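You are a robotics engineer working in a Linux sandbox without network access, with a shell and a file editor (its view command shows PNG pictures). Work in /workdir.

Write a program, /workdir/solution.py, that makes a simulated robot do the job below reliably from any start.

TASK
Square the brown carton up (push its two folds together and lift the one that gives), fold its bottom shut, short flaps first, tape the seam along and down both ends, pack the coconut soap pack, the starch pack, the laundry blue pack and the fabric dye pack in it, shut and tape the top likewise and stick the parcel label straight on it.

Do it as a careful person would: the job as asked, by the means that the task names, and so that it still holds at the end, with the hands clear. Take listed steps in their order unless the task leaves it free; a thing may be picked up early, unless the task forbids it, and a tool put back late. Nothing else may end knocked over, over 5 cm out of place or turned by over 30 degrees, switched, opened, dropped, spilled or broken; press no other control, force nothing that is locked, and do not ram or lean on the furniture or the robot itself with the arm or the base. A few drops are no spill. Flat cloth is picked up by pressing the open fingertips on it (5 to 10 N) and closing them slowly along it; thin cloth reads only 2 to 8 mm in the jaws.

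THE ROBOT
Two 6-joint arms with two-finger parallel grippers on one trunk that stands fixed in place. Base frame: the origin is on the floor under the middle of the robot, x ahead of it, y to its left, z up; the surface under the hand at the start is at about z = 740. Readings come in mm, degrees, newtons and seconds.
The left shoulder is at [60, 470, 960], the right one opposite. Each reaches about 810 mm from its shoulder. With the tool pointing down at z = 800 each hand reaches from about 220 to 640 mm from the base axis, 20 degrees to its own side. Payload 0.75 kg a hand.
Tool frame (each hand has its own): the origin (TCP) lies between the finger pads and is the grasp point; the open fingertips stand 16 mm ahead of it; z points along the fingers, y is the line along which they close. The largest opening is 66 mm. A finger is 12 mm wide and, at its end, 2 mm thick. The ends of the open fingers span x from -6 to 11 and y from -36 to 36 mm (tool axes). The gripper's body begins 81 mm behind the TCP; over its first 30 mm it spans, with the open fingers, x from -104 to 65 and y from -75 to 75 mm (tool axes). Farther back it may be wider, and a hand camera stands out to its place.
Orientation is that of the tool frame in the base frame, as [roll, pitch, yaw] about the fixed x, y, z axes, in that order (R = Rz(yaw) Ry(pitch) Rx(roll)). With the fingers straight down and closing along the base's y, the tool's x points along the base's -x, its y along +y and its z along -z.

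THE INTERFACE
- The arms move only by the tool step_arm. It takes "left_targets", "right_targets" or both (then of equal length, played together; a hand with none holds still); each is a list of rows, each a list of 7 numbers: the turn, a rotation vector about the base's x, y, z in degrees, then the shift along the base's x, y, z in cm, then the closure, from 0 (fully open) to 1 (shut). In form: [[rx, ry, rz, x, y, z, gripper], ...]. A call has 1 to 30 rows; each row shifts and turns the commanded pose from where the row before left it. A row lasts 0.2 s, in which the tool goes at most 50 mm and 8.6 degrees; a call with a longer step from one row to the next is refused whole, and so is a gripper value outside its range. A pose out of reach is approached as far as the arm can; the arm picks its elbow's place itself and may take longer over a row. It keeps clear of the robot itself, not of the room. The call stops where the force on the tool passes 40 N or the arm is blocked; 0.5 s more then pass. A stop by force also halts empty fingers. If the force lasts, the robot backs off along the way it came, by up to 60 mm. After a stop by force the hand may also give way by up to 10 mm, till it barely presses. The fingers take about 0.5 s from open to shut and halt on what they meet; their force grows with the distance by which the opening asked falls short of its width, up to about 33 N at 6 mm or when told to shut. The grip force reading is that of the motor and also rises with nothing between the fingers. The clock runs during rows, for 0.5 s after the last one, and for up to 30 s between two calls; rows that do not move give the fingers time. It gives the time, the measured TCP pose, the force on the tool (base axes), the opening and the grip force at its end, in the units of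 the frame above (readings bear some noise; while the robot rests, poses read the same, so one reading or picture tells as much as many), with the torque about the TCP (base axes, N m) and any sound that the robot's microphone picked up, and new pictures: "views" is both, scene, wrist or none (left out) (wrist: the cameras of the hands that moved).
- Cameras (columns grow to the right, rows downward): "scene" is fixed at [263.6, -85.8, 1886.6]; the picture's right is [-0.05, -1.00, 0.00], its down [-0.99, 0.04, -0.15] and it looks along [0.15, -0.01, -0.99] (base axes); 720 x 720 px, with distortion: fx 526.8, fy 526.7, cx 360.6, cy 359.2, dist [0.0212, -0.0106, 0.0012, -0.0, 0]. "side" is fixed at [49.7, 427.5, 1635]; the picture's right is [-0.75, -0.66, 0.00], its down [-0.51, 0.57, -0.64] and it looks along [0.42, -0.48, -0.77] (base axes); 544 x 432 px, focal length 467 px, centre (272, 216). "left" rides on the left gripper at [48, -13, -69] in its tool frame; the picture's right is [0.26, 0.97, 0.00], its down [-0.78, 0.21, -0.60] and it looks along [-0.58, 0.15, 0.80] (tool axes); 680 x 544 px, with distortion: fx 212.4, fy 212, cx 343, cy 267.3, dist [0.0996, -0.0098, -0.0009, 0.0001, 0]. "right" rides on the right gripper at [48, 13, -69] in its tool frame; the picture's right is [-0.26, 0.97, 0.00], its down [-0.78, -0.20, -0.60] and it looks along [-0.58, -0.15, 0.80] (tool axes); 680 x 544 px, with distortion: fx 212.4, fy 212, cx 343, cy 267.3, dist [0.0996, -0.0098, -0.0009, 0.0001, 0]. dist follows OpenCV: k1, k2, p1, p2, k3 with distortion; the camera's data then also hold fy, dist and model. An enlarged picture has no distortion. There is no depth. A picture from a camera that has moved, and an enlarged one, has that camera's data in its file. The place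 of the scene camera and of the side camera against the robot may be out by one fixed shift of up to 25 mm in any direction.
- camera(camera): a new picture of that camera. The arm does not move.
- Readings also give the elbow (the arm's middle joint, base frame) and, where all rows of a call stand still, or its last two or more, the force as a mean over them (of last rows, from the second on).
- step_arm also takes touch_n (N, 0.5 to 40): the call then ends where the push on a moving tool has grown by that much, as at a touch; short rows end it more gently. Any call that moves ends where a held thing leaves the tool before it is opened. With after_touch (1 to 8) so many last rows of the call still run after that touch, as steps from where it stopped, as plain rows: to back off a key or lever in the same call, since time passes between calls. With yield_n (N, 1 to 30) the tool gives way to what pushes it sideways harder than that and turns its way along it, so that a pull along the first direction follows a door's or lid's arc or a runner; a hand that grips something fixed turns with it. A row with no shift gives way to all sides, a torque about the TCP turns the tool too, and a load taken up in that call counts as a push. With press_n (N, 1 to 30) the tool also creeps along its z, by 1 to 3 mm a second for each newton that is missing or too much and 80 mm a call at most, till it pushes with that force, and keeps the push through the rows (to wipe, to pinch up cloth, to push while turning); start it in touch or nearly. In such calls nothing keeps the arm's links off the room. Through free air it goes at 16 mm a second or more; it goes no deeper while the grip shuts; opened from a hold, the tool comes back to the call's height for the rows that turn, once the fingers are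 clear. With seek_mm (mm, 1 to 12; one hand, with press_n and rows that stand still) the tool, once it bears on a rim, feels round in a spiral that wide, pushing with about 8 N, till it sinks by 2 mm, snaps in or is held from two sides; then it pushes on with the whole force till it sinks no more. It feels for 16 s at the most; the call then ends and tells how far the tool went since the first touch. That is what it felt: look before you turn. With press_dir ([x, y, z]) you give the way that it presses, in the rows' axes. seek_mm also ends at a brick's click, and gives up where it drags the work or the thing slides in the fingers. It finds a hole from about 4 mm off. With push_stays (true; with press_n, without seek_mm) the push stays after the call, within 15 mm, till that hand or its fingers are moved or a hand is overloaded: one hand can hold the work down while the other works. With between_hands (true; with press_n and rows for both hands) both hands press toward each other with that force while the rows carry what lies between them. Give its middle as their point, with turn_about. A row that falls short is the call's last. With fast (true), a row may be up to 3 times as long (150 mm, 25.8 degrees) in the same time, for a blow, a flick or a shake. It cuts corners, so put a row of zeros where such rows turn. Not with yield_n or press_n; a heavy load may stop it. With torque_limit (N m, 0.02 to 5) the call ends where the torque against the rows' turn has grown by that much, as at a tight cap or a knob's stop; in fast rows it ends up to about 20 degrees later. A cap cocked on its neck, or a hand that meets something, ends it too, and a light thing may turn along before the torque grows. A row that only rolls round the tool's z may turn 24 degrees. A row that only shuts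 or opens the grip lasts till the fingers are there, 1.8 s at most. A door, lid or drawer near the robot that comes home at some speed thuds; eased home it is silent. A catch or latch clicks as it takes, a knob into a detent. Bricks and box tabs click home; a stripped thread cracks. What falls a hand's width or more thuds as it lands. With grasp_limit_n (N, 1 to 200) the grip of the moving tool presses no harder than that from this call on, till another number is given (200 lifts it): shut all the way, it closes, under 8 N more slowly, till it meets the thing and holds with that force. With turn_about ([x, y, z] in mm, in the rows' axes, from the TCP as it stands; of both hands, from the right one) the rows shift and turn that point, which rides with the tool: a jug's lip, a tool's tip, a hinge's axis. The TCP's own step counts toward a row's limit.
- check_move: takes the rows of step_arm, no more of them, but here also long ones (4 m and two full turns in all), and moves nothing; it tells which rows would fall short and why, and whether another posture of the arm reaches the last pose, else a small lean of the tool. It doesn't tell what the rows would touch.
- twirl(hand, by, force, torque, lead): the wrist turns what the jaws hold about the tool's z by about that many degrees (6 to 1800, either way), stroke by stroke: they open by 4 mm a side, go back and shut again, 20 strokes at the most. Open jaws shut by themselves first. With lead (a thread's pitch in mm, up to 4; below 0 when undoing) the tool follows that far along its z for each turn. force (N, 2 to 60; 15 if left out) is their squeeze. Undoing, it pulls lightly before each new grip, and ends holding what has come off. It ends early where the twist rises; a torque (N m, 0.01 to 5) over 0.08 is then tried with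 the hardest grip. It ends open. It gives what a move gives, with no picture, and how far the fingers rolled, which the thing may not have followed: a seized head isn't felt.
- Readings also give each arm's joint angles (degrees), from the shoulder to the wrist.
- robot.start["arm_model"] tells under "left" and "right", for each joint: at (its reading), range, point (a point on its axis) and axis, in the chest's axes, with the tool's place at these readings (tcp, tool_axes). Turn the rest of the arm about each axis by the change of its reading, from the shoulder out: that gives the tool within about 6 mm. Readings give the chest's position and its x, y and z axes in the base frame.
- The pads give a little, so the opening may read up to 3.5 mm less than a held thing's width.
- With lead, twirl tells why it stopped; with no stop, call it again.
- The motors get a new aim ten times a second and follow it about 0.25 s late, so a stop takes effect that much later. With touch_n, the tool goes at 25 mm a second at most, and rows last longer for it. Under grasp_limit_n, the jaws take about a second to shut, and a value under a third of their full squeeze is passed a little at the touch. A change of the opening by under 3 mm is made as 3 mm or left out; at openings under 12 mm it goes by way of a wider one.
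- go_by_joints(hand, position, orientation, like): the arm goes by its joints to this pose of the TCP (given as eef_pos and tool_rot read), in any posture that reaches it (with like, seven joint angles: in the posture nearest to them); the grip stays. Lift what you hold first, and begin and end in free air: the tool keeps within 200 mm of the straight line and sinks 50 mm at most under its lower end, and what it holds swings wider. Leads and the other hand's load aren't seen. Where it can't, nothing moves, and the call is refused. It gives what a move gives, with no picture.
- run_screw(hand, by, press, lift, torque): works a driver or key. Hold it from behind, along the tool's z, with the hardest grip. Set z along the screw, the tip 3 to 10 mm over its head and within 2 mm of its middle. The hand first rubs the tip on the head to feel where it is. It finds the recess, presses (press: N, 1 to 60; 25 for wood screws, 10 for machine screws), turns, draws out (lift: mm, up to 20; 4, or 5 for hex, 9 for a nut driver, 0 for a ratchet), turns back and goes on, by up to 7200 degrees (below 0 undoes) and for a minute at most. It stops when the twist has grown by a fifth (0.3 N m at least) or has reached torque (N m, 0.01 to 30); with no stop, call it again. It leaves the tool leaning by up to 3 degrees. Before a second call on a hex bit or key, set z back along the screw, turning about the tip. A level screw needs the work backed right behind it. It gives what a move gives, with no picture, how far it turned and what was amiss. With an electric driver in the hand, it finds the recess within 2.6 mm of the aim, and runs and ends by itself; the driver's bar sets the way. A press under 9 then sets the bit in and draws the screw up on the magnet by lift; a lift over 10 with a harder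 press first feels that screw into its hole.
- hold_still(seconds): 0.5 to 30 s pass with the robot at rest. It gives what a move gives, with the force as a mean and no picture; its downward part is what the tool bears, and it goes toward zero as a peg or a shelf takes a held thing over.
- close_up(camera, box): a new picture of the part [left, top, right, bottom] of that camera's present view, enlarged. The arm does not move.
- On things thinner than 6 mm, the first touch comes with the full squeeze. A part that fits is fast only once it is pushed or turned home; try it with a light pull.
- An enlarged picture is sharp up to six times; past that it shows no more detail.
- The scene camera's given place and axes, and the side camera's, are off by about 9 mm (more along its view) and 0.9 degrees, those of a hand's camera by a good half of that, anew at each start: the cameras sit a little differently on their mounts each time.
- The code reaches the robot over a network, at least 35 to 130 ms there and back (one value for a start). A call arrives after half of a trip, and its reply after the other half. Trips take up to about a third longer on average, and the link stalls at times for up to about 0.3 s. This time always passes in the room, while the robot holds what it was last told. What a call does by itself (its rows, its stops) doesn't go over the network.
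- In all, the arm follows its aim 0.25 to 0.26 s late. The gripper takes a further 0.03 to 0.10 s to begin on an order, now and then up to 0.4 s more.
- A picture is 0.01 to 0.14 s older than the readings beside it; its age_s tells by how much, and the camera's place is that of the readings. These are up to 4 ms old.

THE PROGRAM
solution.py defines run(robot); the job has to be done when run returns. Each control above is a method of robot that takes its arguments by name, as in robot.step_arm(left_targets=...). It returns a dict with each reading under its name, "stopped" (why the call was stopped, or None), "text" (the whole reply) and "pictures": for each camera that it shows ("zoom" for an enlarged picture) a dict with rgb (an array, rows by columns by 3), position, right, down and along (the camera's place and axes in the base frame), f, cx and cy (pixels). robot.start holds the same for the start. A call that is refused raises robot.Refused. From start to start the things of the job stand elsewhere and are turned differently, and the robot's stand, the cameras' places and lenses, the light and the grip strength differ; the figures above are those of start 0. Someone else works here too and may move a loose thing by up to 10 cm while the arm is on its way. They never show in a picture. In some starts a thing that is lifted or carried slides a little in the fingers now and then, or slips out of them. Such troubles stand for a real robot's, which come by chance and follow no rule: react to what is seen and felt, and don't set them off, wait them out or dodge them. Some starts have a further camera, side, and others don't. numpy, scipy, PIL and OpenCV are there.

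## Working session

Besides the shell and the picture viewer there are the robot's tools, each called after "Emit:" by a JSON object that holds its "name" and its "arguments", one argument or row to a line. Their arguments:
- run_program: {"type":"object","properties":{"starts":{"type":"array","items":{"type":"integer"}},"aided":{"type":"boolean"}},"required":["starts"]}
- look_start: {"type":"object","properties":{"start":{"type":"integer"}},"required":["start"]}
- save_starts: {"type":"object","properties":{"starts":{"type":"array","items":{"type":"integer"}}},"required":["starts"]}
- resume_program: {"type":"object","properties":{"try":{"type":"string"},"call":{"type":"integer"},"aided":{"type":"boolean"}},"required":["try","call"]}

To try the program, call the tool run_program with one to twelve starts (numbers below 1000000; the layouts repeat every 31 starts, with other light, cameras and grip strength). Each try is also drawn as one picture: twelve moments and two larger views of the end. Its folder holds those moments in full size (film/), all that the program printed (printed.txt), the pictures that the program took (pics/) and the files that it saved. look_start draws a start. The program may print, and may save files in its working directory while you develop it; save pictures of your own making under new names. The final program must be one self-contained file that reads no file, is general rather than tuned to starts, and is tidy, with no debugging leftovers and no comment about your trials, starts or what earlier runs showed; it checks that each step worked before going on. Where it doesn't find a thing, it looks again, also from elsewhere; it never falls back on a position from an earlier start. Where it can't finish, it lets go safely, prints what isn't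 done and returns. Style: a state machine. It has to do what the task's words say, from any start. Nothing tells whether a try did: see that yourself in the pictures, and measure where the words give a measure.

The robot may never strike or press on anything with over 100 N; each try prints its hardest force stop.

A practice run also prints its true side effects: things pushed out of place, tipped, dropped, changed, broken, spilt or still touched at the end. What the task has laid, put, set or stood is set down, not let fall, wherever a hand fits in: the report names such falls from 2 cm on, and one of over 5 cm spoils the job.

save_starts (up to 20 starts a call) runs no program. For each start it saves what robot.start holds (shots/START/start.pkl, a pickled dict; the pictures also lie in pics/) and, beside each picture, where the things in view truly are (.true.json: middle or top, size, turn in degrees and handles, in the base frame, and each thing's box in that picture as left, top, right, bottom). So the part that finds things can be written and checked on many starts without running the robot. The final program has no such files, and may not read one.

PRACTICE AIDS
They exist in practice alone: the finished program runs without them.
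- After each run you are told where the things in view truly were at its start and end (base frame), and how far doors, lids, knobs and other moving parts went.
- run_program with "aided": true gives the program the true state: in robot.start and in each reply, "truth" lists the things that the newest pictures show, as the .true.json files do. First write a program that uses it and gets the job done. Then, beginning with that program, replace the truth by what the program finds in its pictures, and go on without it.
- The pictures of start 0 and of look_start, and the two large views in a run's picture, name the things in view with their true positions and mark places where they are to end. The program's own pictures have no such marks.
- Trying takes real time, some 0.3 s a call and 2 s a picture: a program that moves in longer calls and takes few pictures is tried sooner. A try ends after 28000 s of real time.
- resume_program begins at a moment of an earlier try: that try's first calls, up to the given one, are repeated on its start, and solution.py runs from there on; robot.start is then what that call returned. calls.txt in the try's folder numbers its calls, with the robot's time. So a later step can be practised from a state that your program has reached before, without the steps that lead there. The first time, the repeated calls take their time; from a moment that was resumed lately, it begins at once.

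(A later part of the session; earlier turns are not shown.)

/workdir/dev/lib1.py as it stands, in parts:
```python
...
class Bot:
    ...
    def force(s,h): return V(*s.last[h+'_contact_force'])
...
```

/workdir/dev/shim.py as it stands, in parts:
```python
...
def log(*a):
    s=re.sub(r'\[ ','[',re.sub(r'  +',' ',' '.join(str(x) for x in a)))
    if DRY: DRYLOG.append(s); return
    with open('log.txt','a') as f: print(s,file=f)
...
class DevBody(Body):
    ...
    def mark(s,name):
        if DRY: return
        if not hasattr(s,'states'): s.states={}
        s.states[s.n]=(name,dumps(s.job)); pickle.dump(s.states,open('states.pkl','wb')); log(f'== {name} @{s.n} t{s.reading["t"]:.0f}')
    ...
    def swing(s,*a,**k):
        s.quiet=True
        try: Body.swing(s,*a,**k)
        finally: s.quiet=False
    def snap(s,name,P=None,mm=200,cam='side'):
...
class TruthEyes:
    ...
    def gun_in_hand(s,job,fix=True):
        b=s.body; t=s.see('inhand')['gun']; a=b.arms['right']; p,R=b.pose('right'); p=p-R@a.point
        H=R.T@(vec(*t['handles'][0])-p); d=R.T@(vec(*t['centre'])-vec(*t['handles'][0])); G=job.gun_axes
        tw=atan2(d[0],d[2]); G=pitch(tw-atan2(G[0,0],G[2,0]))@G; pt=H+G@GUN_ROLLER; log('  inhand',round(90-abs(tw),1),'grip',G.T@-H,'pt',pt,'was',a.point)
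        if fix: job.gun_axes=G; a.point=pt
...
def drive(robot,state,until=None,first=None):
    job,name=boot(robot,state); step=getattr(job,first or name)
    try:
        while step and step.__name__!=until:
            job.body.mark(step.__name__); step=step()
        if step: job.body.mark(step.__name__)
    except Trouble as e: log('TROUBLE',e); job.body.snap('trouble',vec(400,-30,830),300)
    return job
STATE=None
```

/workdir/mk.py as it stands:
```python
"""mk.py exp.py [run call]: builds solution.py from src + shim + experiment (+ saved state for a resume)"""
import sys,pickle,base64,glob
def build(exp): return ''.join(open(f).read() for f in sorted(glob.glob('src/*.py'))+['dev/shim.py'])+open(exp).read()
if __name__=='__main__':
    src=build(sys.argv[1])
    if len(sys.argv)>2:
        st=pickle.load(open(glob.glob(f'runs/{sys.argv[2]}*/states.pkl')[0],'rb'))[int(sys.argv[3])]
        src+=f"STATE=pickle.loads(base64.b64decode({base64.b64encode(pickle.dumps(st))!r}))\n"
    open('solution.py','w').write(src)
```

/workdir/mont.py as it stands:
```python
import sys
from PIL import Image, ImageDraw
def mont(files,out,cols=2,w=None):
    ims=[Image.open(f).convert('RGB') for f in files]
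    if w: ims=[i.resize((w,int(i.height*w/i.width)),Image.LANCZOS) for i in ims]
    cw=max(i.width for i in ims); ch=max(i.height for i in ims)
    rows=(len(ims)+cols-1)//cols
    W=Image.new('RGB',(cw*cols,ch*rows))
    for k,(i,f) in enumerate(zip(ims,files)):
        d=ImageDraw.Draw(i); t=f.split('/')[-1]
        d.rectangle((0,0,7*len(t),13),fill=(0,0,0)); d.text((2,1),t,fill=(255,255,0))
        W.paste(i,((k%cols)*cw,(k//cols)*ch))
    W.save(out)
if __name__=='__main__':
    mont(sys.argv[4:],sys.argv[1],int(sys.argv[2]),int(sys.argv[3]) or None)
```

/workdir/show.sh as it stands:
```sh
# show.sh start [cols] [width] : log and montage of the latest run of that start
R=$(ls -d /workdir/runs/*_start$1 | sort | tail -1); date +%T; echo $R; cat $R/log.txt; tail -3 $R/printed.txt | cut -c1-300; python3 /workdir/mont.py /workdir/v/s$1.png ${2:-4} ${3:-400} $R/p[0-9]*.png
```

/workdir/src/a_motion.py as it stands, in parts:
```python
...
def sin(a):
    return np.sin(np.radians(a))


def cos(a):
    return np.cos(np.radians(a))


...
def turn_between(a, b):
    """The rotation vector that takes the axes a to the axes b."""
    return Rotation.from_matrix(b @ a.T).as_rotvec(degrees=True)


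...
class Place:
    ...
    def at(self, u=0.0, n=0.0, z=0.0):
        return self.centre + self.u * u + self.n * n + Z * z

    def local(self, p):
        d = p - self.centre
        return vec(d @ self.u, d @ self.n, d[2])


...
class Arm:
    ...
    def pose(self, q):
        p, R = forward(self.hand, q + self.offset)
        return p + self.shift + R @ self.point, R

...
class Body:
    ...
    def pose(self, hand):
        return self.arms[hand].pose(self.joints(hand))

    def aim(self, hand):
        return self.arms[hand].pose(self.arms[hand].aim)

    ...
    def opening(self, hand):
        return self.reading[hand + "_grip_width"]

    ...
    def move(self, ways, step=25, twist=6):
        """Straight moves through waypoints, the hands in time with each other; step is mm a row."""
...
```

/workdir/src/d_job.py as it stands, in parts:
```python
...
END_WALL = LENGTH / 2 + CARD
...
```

View /workdir/v/s0.png

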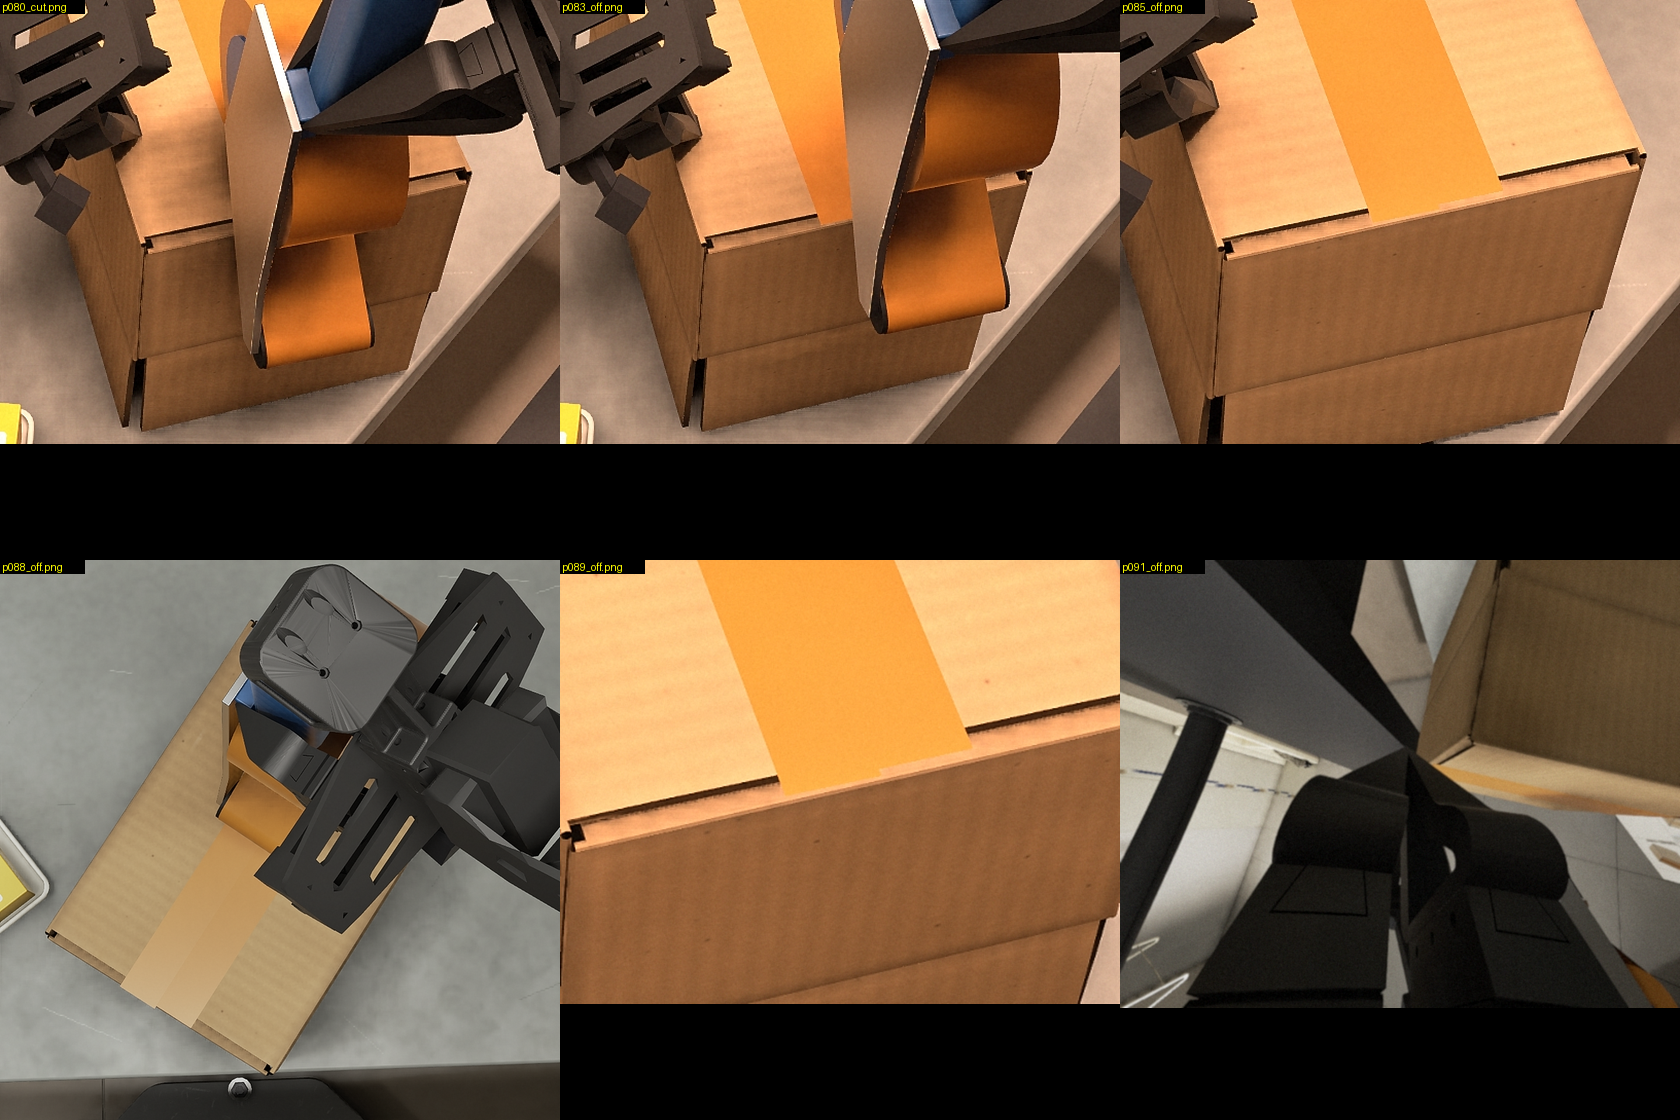

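```bash
cd /workdir
python3 - <<'E'
from PIL import Image
import glob
F=sorted(glob.glob('runs/037_start0/p0*.png')); W=Image.new('RGB',(1600,520))
for i,f in enumerate(F):
    im=Image.open(f); w,h=im.size; box=(int(w*.3),int(h*.38),int(w*.66),int(h*.98)) if i<3 else (int(w*.5),int(h*.48),int(w*.74),int(h*.88))
    W.paste(im.crop(box).resize((400,520),Image.LANCZOS),(400*i,0))
W.save('v/a.png'); print(im.size)
E
```

```text
(544, 432)
```

View /workdir/v/a.png

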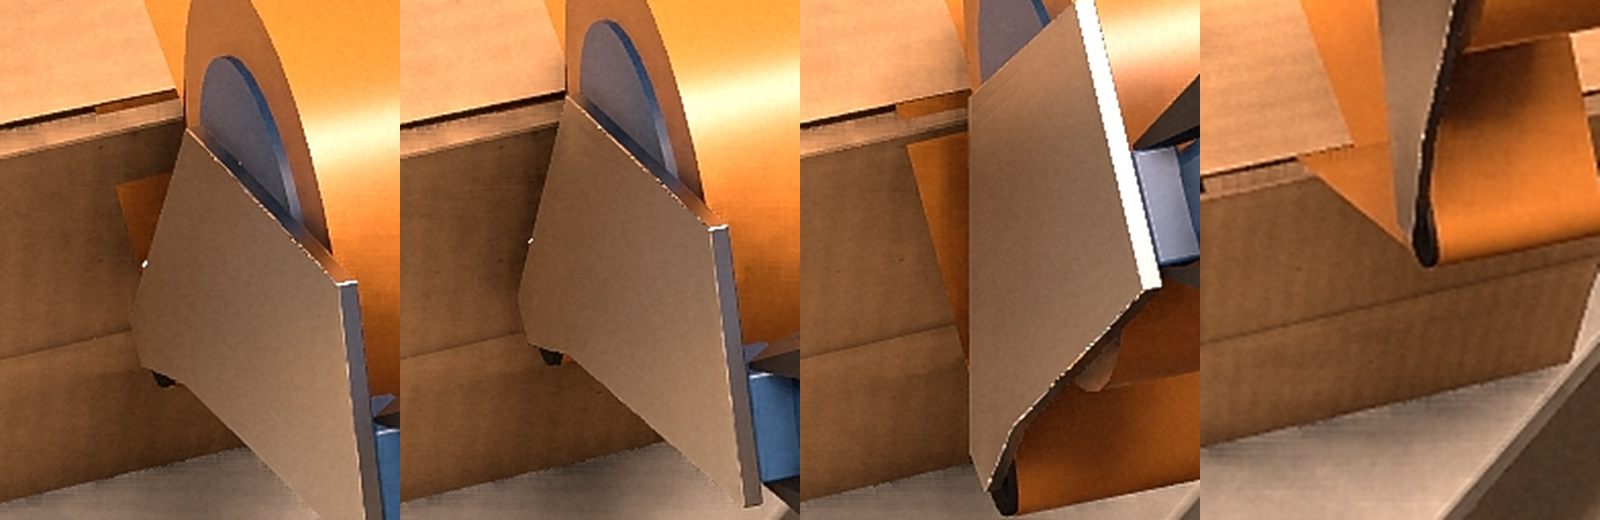

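```bash
cd /workdir; cat > dev/x2.py <<'E'
class DevJob(Job):
    deepest=150
    def cut(s):
        b,K,r=s.body,s.carton,s.roller; W=END_WALL; wall=W+12
        P=K.at(-110,0,150); T=58
        b.move({'right':[r(-104,12,T,-Z*8)]},6,5)
        b.move({'right':[r(-110-a/26-12*sin(a),12*cos(a)-a/22,T,(K.u*sin(a)-Z*cos(a))*8) for a in (0,30,60,90)]},4)
        b.move({'right':[r(-wall,-30,T,K.u*9)]},5)
        b.move({'right':[r(-wall,-58,T,K.u*9)]},5); b.snap('down',P,110); b.mark('cut2'); b.sounds=[]
        for t in range(48,20,-3):
            b.move({'right':r(-wall-max(0,25*cos(t)-10*sin(t)-12),-58,t,K.u*7)},4,5); log(t,K.local(b.pose('right')[0]),turn_between(b.aim('right')[1],b.pose('right')[1])@-K.n)
            if 'snap' in b.sounds: break
        b.move({'right':r(-wall-30,-58,t+5)},8,3); b.snap('off',P,110)
        b.move({'right':[r(-W-60,60,10)]},14); b.swing({'right':r(0,70,0)}); b.snap('off',P,100)
def run(robot): drive(robot,STATE)
E
python3 mk.py dev/x2.py 034_start0 71
```

```text
(no output)
```

Emit:
{"name": "resume_program", "arguments": {
  "try": "034_start0",
  "call": 71,
  "aided": true
}}

```text
start 0: the program ran to its end; ended at 200 s after 20 calls; force stops 0; side effects: tape gun is still touched; carton back bottom is still touched; picture: runs/039_start0/film.png
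truly, at the start (base frame, mm): brown carton middle [407.0, -59.0, 742.0], turned -99.0 degrees; coconut soap pack middle [347.0, 238.0, 762.0], turned 37.0 degrees; brown carton inside top [363.0, -53.0, 818.0], turned -99.0 degrees; starch pack middle [400.0, 168.0, 761.0], turned 37.0 degrees; laundry blue pack middle [449.0, 315.0, 759.0], turned 37.0 degrees; fabric dye pack middle [502.0, 245.0, 758.0], turned 37.0 degrees; parcel label middle [483.0, -575.0, 815.0], turned -115.0 degrees; goods tray middle [425.0, 241.0, 745.0], turned -53.0 degrees; brown carton back bottom flap middle [296.0, -194.0, 751.0], turned to 0.0 degrees (shut 90.0, open 0.0); brown carton back wall middle [384.0, -208.0, 751.0], turned to 178.0 degrees (shut 90.0, open 0.0); brown carton front bottom flap middle [319.0, -46.0, 742.0], turned to 0.0 degrees (shut 90.0, open 0.0); brown carton left bottom flap middle [328.0, -12.0, 748.0], turned to 0.0 degrees (shut 90.0, open 0.0); brown carton left wall middle [412.0, -25.0, 748.0], turned to 2.0 degrees (shut 90.0, open 0.0); brown carton back top flap middle [472.0, -221.0, 751.0], turned to 0.0 degrees (shut 90.0, open 0.0); brown carton front top flap middle [495.0, -73.0, 742.0], turned to 0.0 degrees (shut 90.0, open 0.0); brown carton left top flap middle [496.0, -38.0, 748.0], turned to 0.0 degrees (shut 90.0, open 0.0)
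truly, at the end (base frame, mm): brown carton middle [338.0, -131.0, 866.0], turned -35.0 degrees; coconut soap pack middle [347.0, 238.0, 762.0], turned 37.0 degrees; brown carton inside top [382.0, -68.0, 911.0], turned -35.0 degrees; starch pack middle [394.0, 146.0, 761.0], turned 36.0 degrees; laundry blue pack middle [449.0, 315.0, 759.0], turned 37.0 degrees; fabric dye pack middle [502.0, 245.0, 758.0], turned 37.0 degrees; parcel label middle [483.0, -575.0, 815.0], turned -115.0 degrees; brown carton back bottom flap middle [402.0, -35.0, 917.0], turned to 90.5 degrees (shut 90.0, open 0.0); blue tape gun middle [425.0, -91.0, 1130.0], turned 73.0 degrees; brown carton left bottom flap middle [321.0, -25.0, 911.0], turned to 92.9 degrees (shut 90.0, open 0.0); brown carton back wall middle [424.0, -4.0, 866.0], turned to 89.4 degrees (shut 90.0, open 0.0); brown carton left wall middle [289.0, -3.0, 866.0], turned to 90.6 degrees (shut 90.0, open 0.0); brown carton front bottom flap middle [360.0, -100.0, 917.0], turned to 90.4 degrees (shut 90.0, open 0.0); brown carton back top flap middle [425.0, -3.0, 778.0], turned to -1.9 degrees (shut 90.0, open 0.0); brown carton left top flap middle [289.0, -3.0, 781.0], turned to -0.0 degrees (shut 90.0, open 0.0); brown carton front top flap middle [340.0, -129.0, 778.0], turned to 4.1 degrees (shut 90.0, open 0.0)
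truly, parts that move: brown carton back bottom flap turns from 90 (shut) to 0 (open) degrees: 0 at the start, 0 to 90.5 on the way, 90.5 at the end; brown carton back wall turns from 90 (shut) to 0 (open) degrees: 178 at the start, 89.3 to 178 on the way, 89.4 at the end; brown carton front bottom flap turns from 90 (shut) to 0 (open) degrees: 0 at the start, 0 to 90.4 on the way, 90.4 at the end; brown carton left bottom flap turns from 90 (shut) to 0 (open) degrees: 0 at the start, 0 to 93.2 on the way, 92.9 at the end; brown carton left wall turns from 90 (shut) to 0 (open) degrees: 2 at the start, 2 to 90.7 on the way, 90.6 at the end; brown carton back top flap turns from 90 (shut) to 0 (open) degrees: 0 at the start, -1.9 to 0 on the way, -1.9 at the end; brown carton front top flap turns from 90 (shut) to 0 (open) degrees: 0 at the start, 0 to 4.1 on the way, 4.1 at the end; brown carton left top flap turns from 90 (shut) to 0 (open) degrees: 0 at the start, 0 to 0 on the way, -0 at the end
```

```bash
cd /workdir; sh show.sh 0 3 544 | cut -c1-400 | grep -v "^ T"
```

```text
19:42:40
/workdir/runs/039_start0
== cut @71 t178
#72 r p[298 -1 928] e[-2 -1 -3] F[2 -16 -3] g22
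#73 r p[301 2 928] e[18 -10 13] F[1 -14 -4] g22
#74 r p[309 2 921] e[26 -11 32] F[-1 5 9] g23
 NOTE {'heard': 'rip'}
#75 r p[315 2 908] e[32 -11 47] F[-2 5 14] g24
== cut2 @76 t186
#77 r p[314 2 908] e[31 -11 47] F[-3 14 10] g24
48 [-93.8 9.7 168. ] 5.992901847360186
 NOTE {'heard': 'rip'}
45 [-91.6 11.7 169. ] 6.490074059661045
42 [-91.4 12. 170.2] 6.264227326496041
39 [-90.4 13.1 170.4] 6.2447016268874815
36 [-89.6 14.4 172.4] 6.286498897790423
33 [-90.1 15.1 173.2] 6.494569967328711
30 [-89.1 17.1 174.1] 6.481259369356595
27 [-88.5 16.8 175.6] 6.338904298842497
24 [-89.6 17.4 177.4] 6.555207366265696
21 [-90.4 18.4 177.7] 6.417229652219339
#87 r p[295 26 913] e[37 -5 52] F[2 -11 14] g25
 NOTE {'heard': 'rip'}
#89 r p[244 39 981] e[0 -2 2] F[0 2 -11] g22
 NOTE {'heard': 'snap'}
```

View /workdir/v/s0.png

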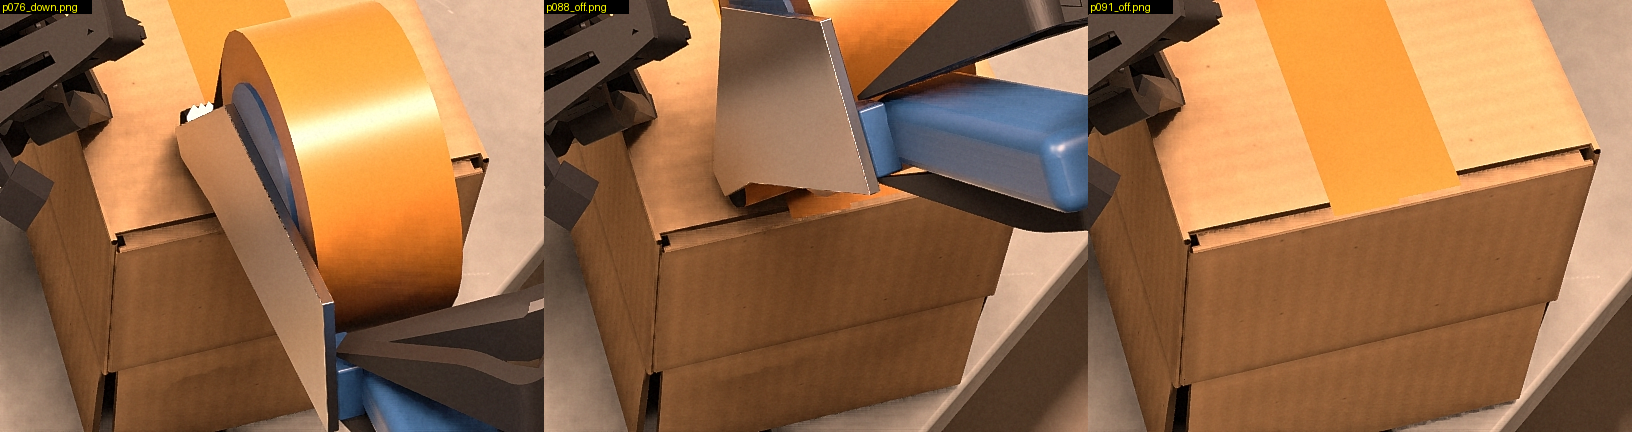

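```bash
cd /workdir
cat > dev/x2.py <<'E'
class DevJob(Job):
    deepest=150
    def cut(s):
        b,K,r=s.body,s.carton,s.roller; W=END_WALL; wall=W+12
        P=K.at(-110,0,150); T=56
        b.move({'right':[r(-wall-6,15,20),r(-wall-14,0,45),r(-wall-12,-22,T)]},6,5); s.eyes.gun_in_hand(s,False)
        b.move({'right':[r(-wall,-24,T,K.u*8)]},3); s.eyes.gun_in_hand(s,False)
        b.move({'right':[r(-wall,-60,T,K.u*8)]},5); s.eyes.gun_in_hand(s,False); b.snap('down',P,110); b.mark('cut2'); b.sounds=[]
        for t in range(48,20,-3):
            b.move({'right':r(-wall-max(0,25*cos(t)-10*sin(t)-12),-60,t,K.u*7)},4,5); log(t,K.local(b.pose('right')[0]),turn_between(b.aim('right')[1],b.pose('right')[1])@-K.n,b.opening('right'))
            if 'snap' in b.sounds: break
        b.move({'right':r(-wall-30,-58,t+5)},8,3); b.snap('off',P,110)
        b.move({'right':[r(-W-60,60,10)]},14); b.swing({'right':r(0,70,0)}); b.snap('off',P,100)
def run(robot): drive(robot,STATE)
E
sed -i "s/log('  inhand',round(90-abs(tw),1),/log('  inhand',round(90-abs(tw),1),'side',round(atan2(d[1],np.hypot(d[0],d[2]))+10.5,1),/" dev/shim.py; sed -i "s/t=s.see('inhand')/t=s.see(None)/" dev/shim.py
python3 mk.py dev/x2.py 034_start0 71
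```

```text
(no output)
```

Emit:
{"name": "resume_program", "arguments": {
  "try": "034_start0",
  "call": 71,
  "aided": true
}}

```text
start 0: the program ran to its end; ended at 193 s after 14 calls; force stops 0; side effects: tape gun is still touched; carton back bottom is still touched; picture: runs/040_start0/film.png
truly, at the start (base frame, mm): brown carton middle [407.0, -59.0, 742.0], turned -99.0 degrees; coconut soap pack middle [347.0, 238.0, 762.0], turned 37.0 degrees; brown carton inside top [363.0, -53.0, 818.0], turned -99.0 degrees; starch pack middle [400.0, 168.0, 761.0], turned 37.0 degrees; laundry blue pack middle [449.0, 315.0, 759.0], turned 37.0 degrees; fabric dye pack middle [502.0, 245.0, 758.0], turned 37.0 degrees; parcel label middle [483.0, -575.0, 815.0], turned -115.0 degrees; goods tray middle [425.0, 241.0, 745.0], turned -53.0 degrees; brown carton back bottom flap middle [296.0, -194.0, 751.0], turned to 0.0 degrees (shut 90.0, open 0.0); brown carton back wall middle [384.0, -208.0, 751.0], turned to 178.0 degrees (shut 90.0, open 0.0); brown carton front bottom flap middle [319.0, -46.0, 742.0], turned to 0.0 degrees (shut 90.0, open 0.0); brown carton left bottom flap middle [328.0, -12.0, 748.0], turned to 0.0 degrees (shut 90.0, open 0.0); brown carton left wall middle [412.0, -25.0, 748.0], turned to 2.0 degrees (shut 90.0, open 0.0); brown carton back top flap middle [472.0, -221.0, 751.0], turned to 0.0 degrees (shut 90.0, open 0.0); brown carton front top flap middle [495.0, -73.0, 742.0], turned to 0.0 degrees (shut 90.0, open 0.0); brown carton left top flap middle [496.0, -38.0, 748.0], turned to 0.0 degrees (shut 90.0, open 0.0)
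truly, at the end (base frame, mm): brown carton middle [338.0, -131.0, 866.0], turned -35.0 degrees; coconut soap pack middle [347.0, 238.0, 762.0], turned 37.0 degrees; brown carton inside top [382.0, -68.0, 911.0], turned -35.0 degrees; starch pack middle [394.0, 146.0, 761.0], turned 36.0 degrees; laundry blue pack middle [449.0, 315.0, 759.0], turned 37.0 degrees; fabric dye pack middle [502.0, 245.0, 758.0], turned 37.0 degrees; parcel label middle [483.0, -575.0, 815.0], turned -115.0 degrees; brown carton back bottom flap middle [403.0, -35.0, 917.0], turned to 90.4 degrees (shut 90.0, open 0.0); blue tape gun middle [426.0, -92.0, 1130.0], turned 95.0 degrees; brown carton left bottom flap middle [321.0, -25.0, 912.0], turned to 91.9 degrees (shut 90.0, open 0.0); brown carton back wall middle [424.0, -3.0, 866.0], turned to 89.3 degrees (shut 90.0, open 0.0); brown carton left wall middle [290.0, -3.0, 866.0], turned to 90.7 degrees (shut 90.0, open 0.0); brown carton front bottom flap middle [360.0, -99.0, 917.0], turned to 90.4 degrees (shut 90.0, open 0.0); brown carton back top flap middle [425.0, -2.0, 778.0], turned to -1.7 degrees (shut 90.0, open 0.0); brown carton left top flap middle [290.0, -3.0, 781.0], turned to -0.0 degrees (shut 90.0, open 0.0); brown carton front top flap middle [340.0, -129.0, 778.0], turned to 3.9 degrees (shut 90.0, open 0.0)
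truly, parts that move: brown carton back bottom flap turns from 90 (shut) to 0 (open) degrees: 0 at the start, 0 to 90.5 on the way, 90.4 at the end; brown carton back wall turns from 90 (shut) to 0 (open) degrees: 178 at the start, 89.3 to 178 on the way, 89.3 at the end; brown carton front bottom flap turns from 90 (shut) to 0 (open) degrees: 0 at the start, 0 to 90.4 on the way, 90.4 at the end; brown carton left bottom flap turns from 90 (shut) to 0 (open) degrees: 0 at the start, 0 to 93.2 on the way, 91.9 at the end; brown carton left wall turns from 90 (shut) to 0 (open) degrees: 2 at the start, 2 to 90.7 on the way, 90.7 at the end; brown carton back top flap turns from 90 (shut) to 0 (open) degrees: 0 at the start, -1.7 to 0 on the way, -1.7 at the end; brown carton front top flap turns from 90 (shut) to 0 (open) degrees: 0 at the start, 0 to 3.9 on the way, 3.9 at the end; brown carton left top flap turns from 90 (shut) to 0 (open) degrees: 0 at the start, 0 to 0 on the way, -0 at the end
```

```bash
cd /workdir; sh show.sh 0 3 544 | cut -c1-400 | grep -v "^ T"
```

```text
19:45:11
/workdir/runs/040_start0
== cut @71 t178
#72 r p[273 19 901] e[0 0 4] F[3 -18 -7] g22
 inhand 42.3 side -0.1 grip [49.9 -1. -13.3] pt [145.8 32. 114.8] was [143.1 33.4 117.3]
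 NOTE {'heard': 'rip'}
#74 r p[287 11 895] e[5 -1 0] F[-8 25 -5] g22
 inhand 42.5 side 2.7 grip [49.4 -3.5 -13.5] pt [145.9 29.5 115.5] was [143.1 33.4 117.3]
 NOTE {'heard': 'rip'}
#76 r p[288 11 862] e[5 -1 3] F[-6 5 1] g22
 inhand 42.5 side 3.2 grip [48.5 -4.5 -12.9] pt [146.1 28.5 116.5] was [143.1 33.4 117.3]
== cut2 @78 t185
#79 r p[288 10 858] e[6 -3 -1] F[-5 22 -5] g23
48 [-119.2 1.1 117.7] -0.25833701813960497 22.6
 NOTE {'heard': 'snap'}
45 [-118.5 0.1 117.9] 0.20153860295625017 22.6
#81 r p[258 32 866] e[-1 2 5] F[3 -18 -6] g23
#83 r p[246 40 983] e[2 -1 4] F[0 6 -7] g22
```

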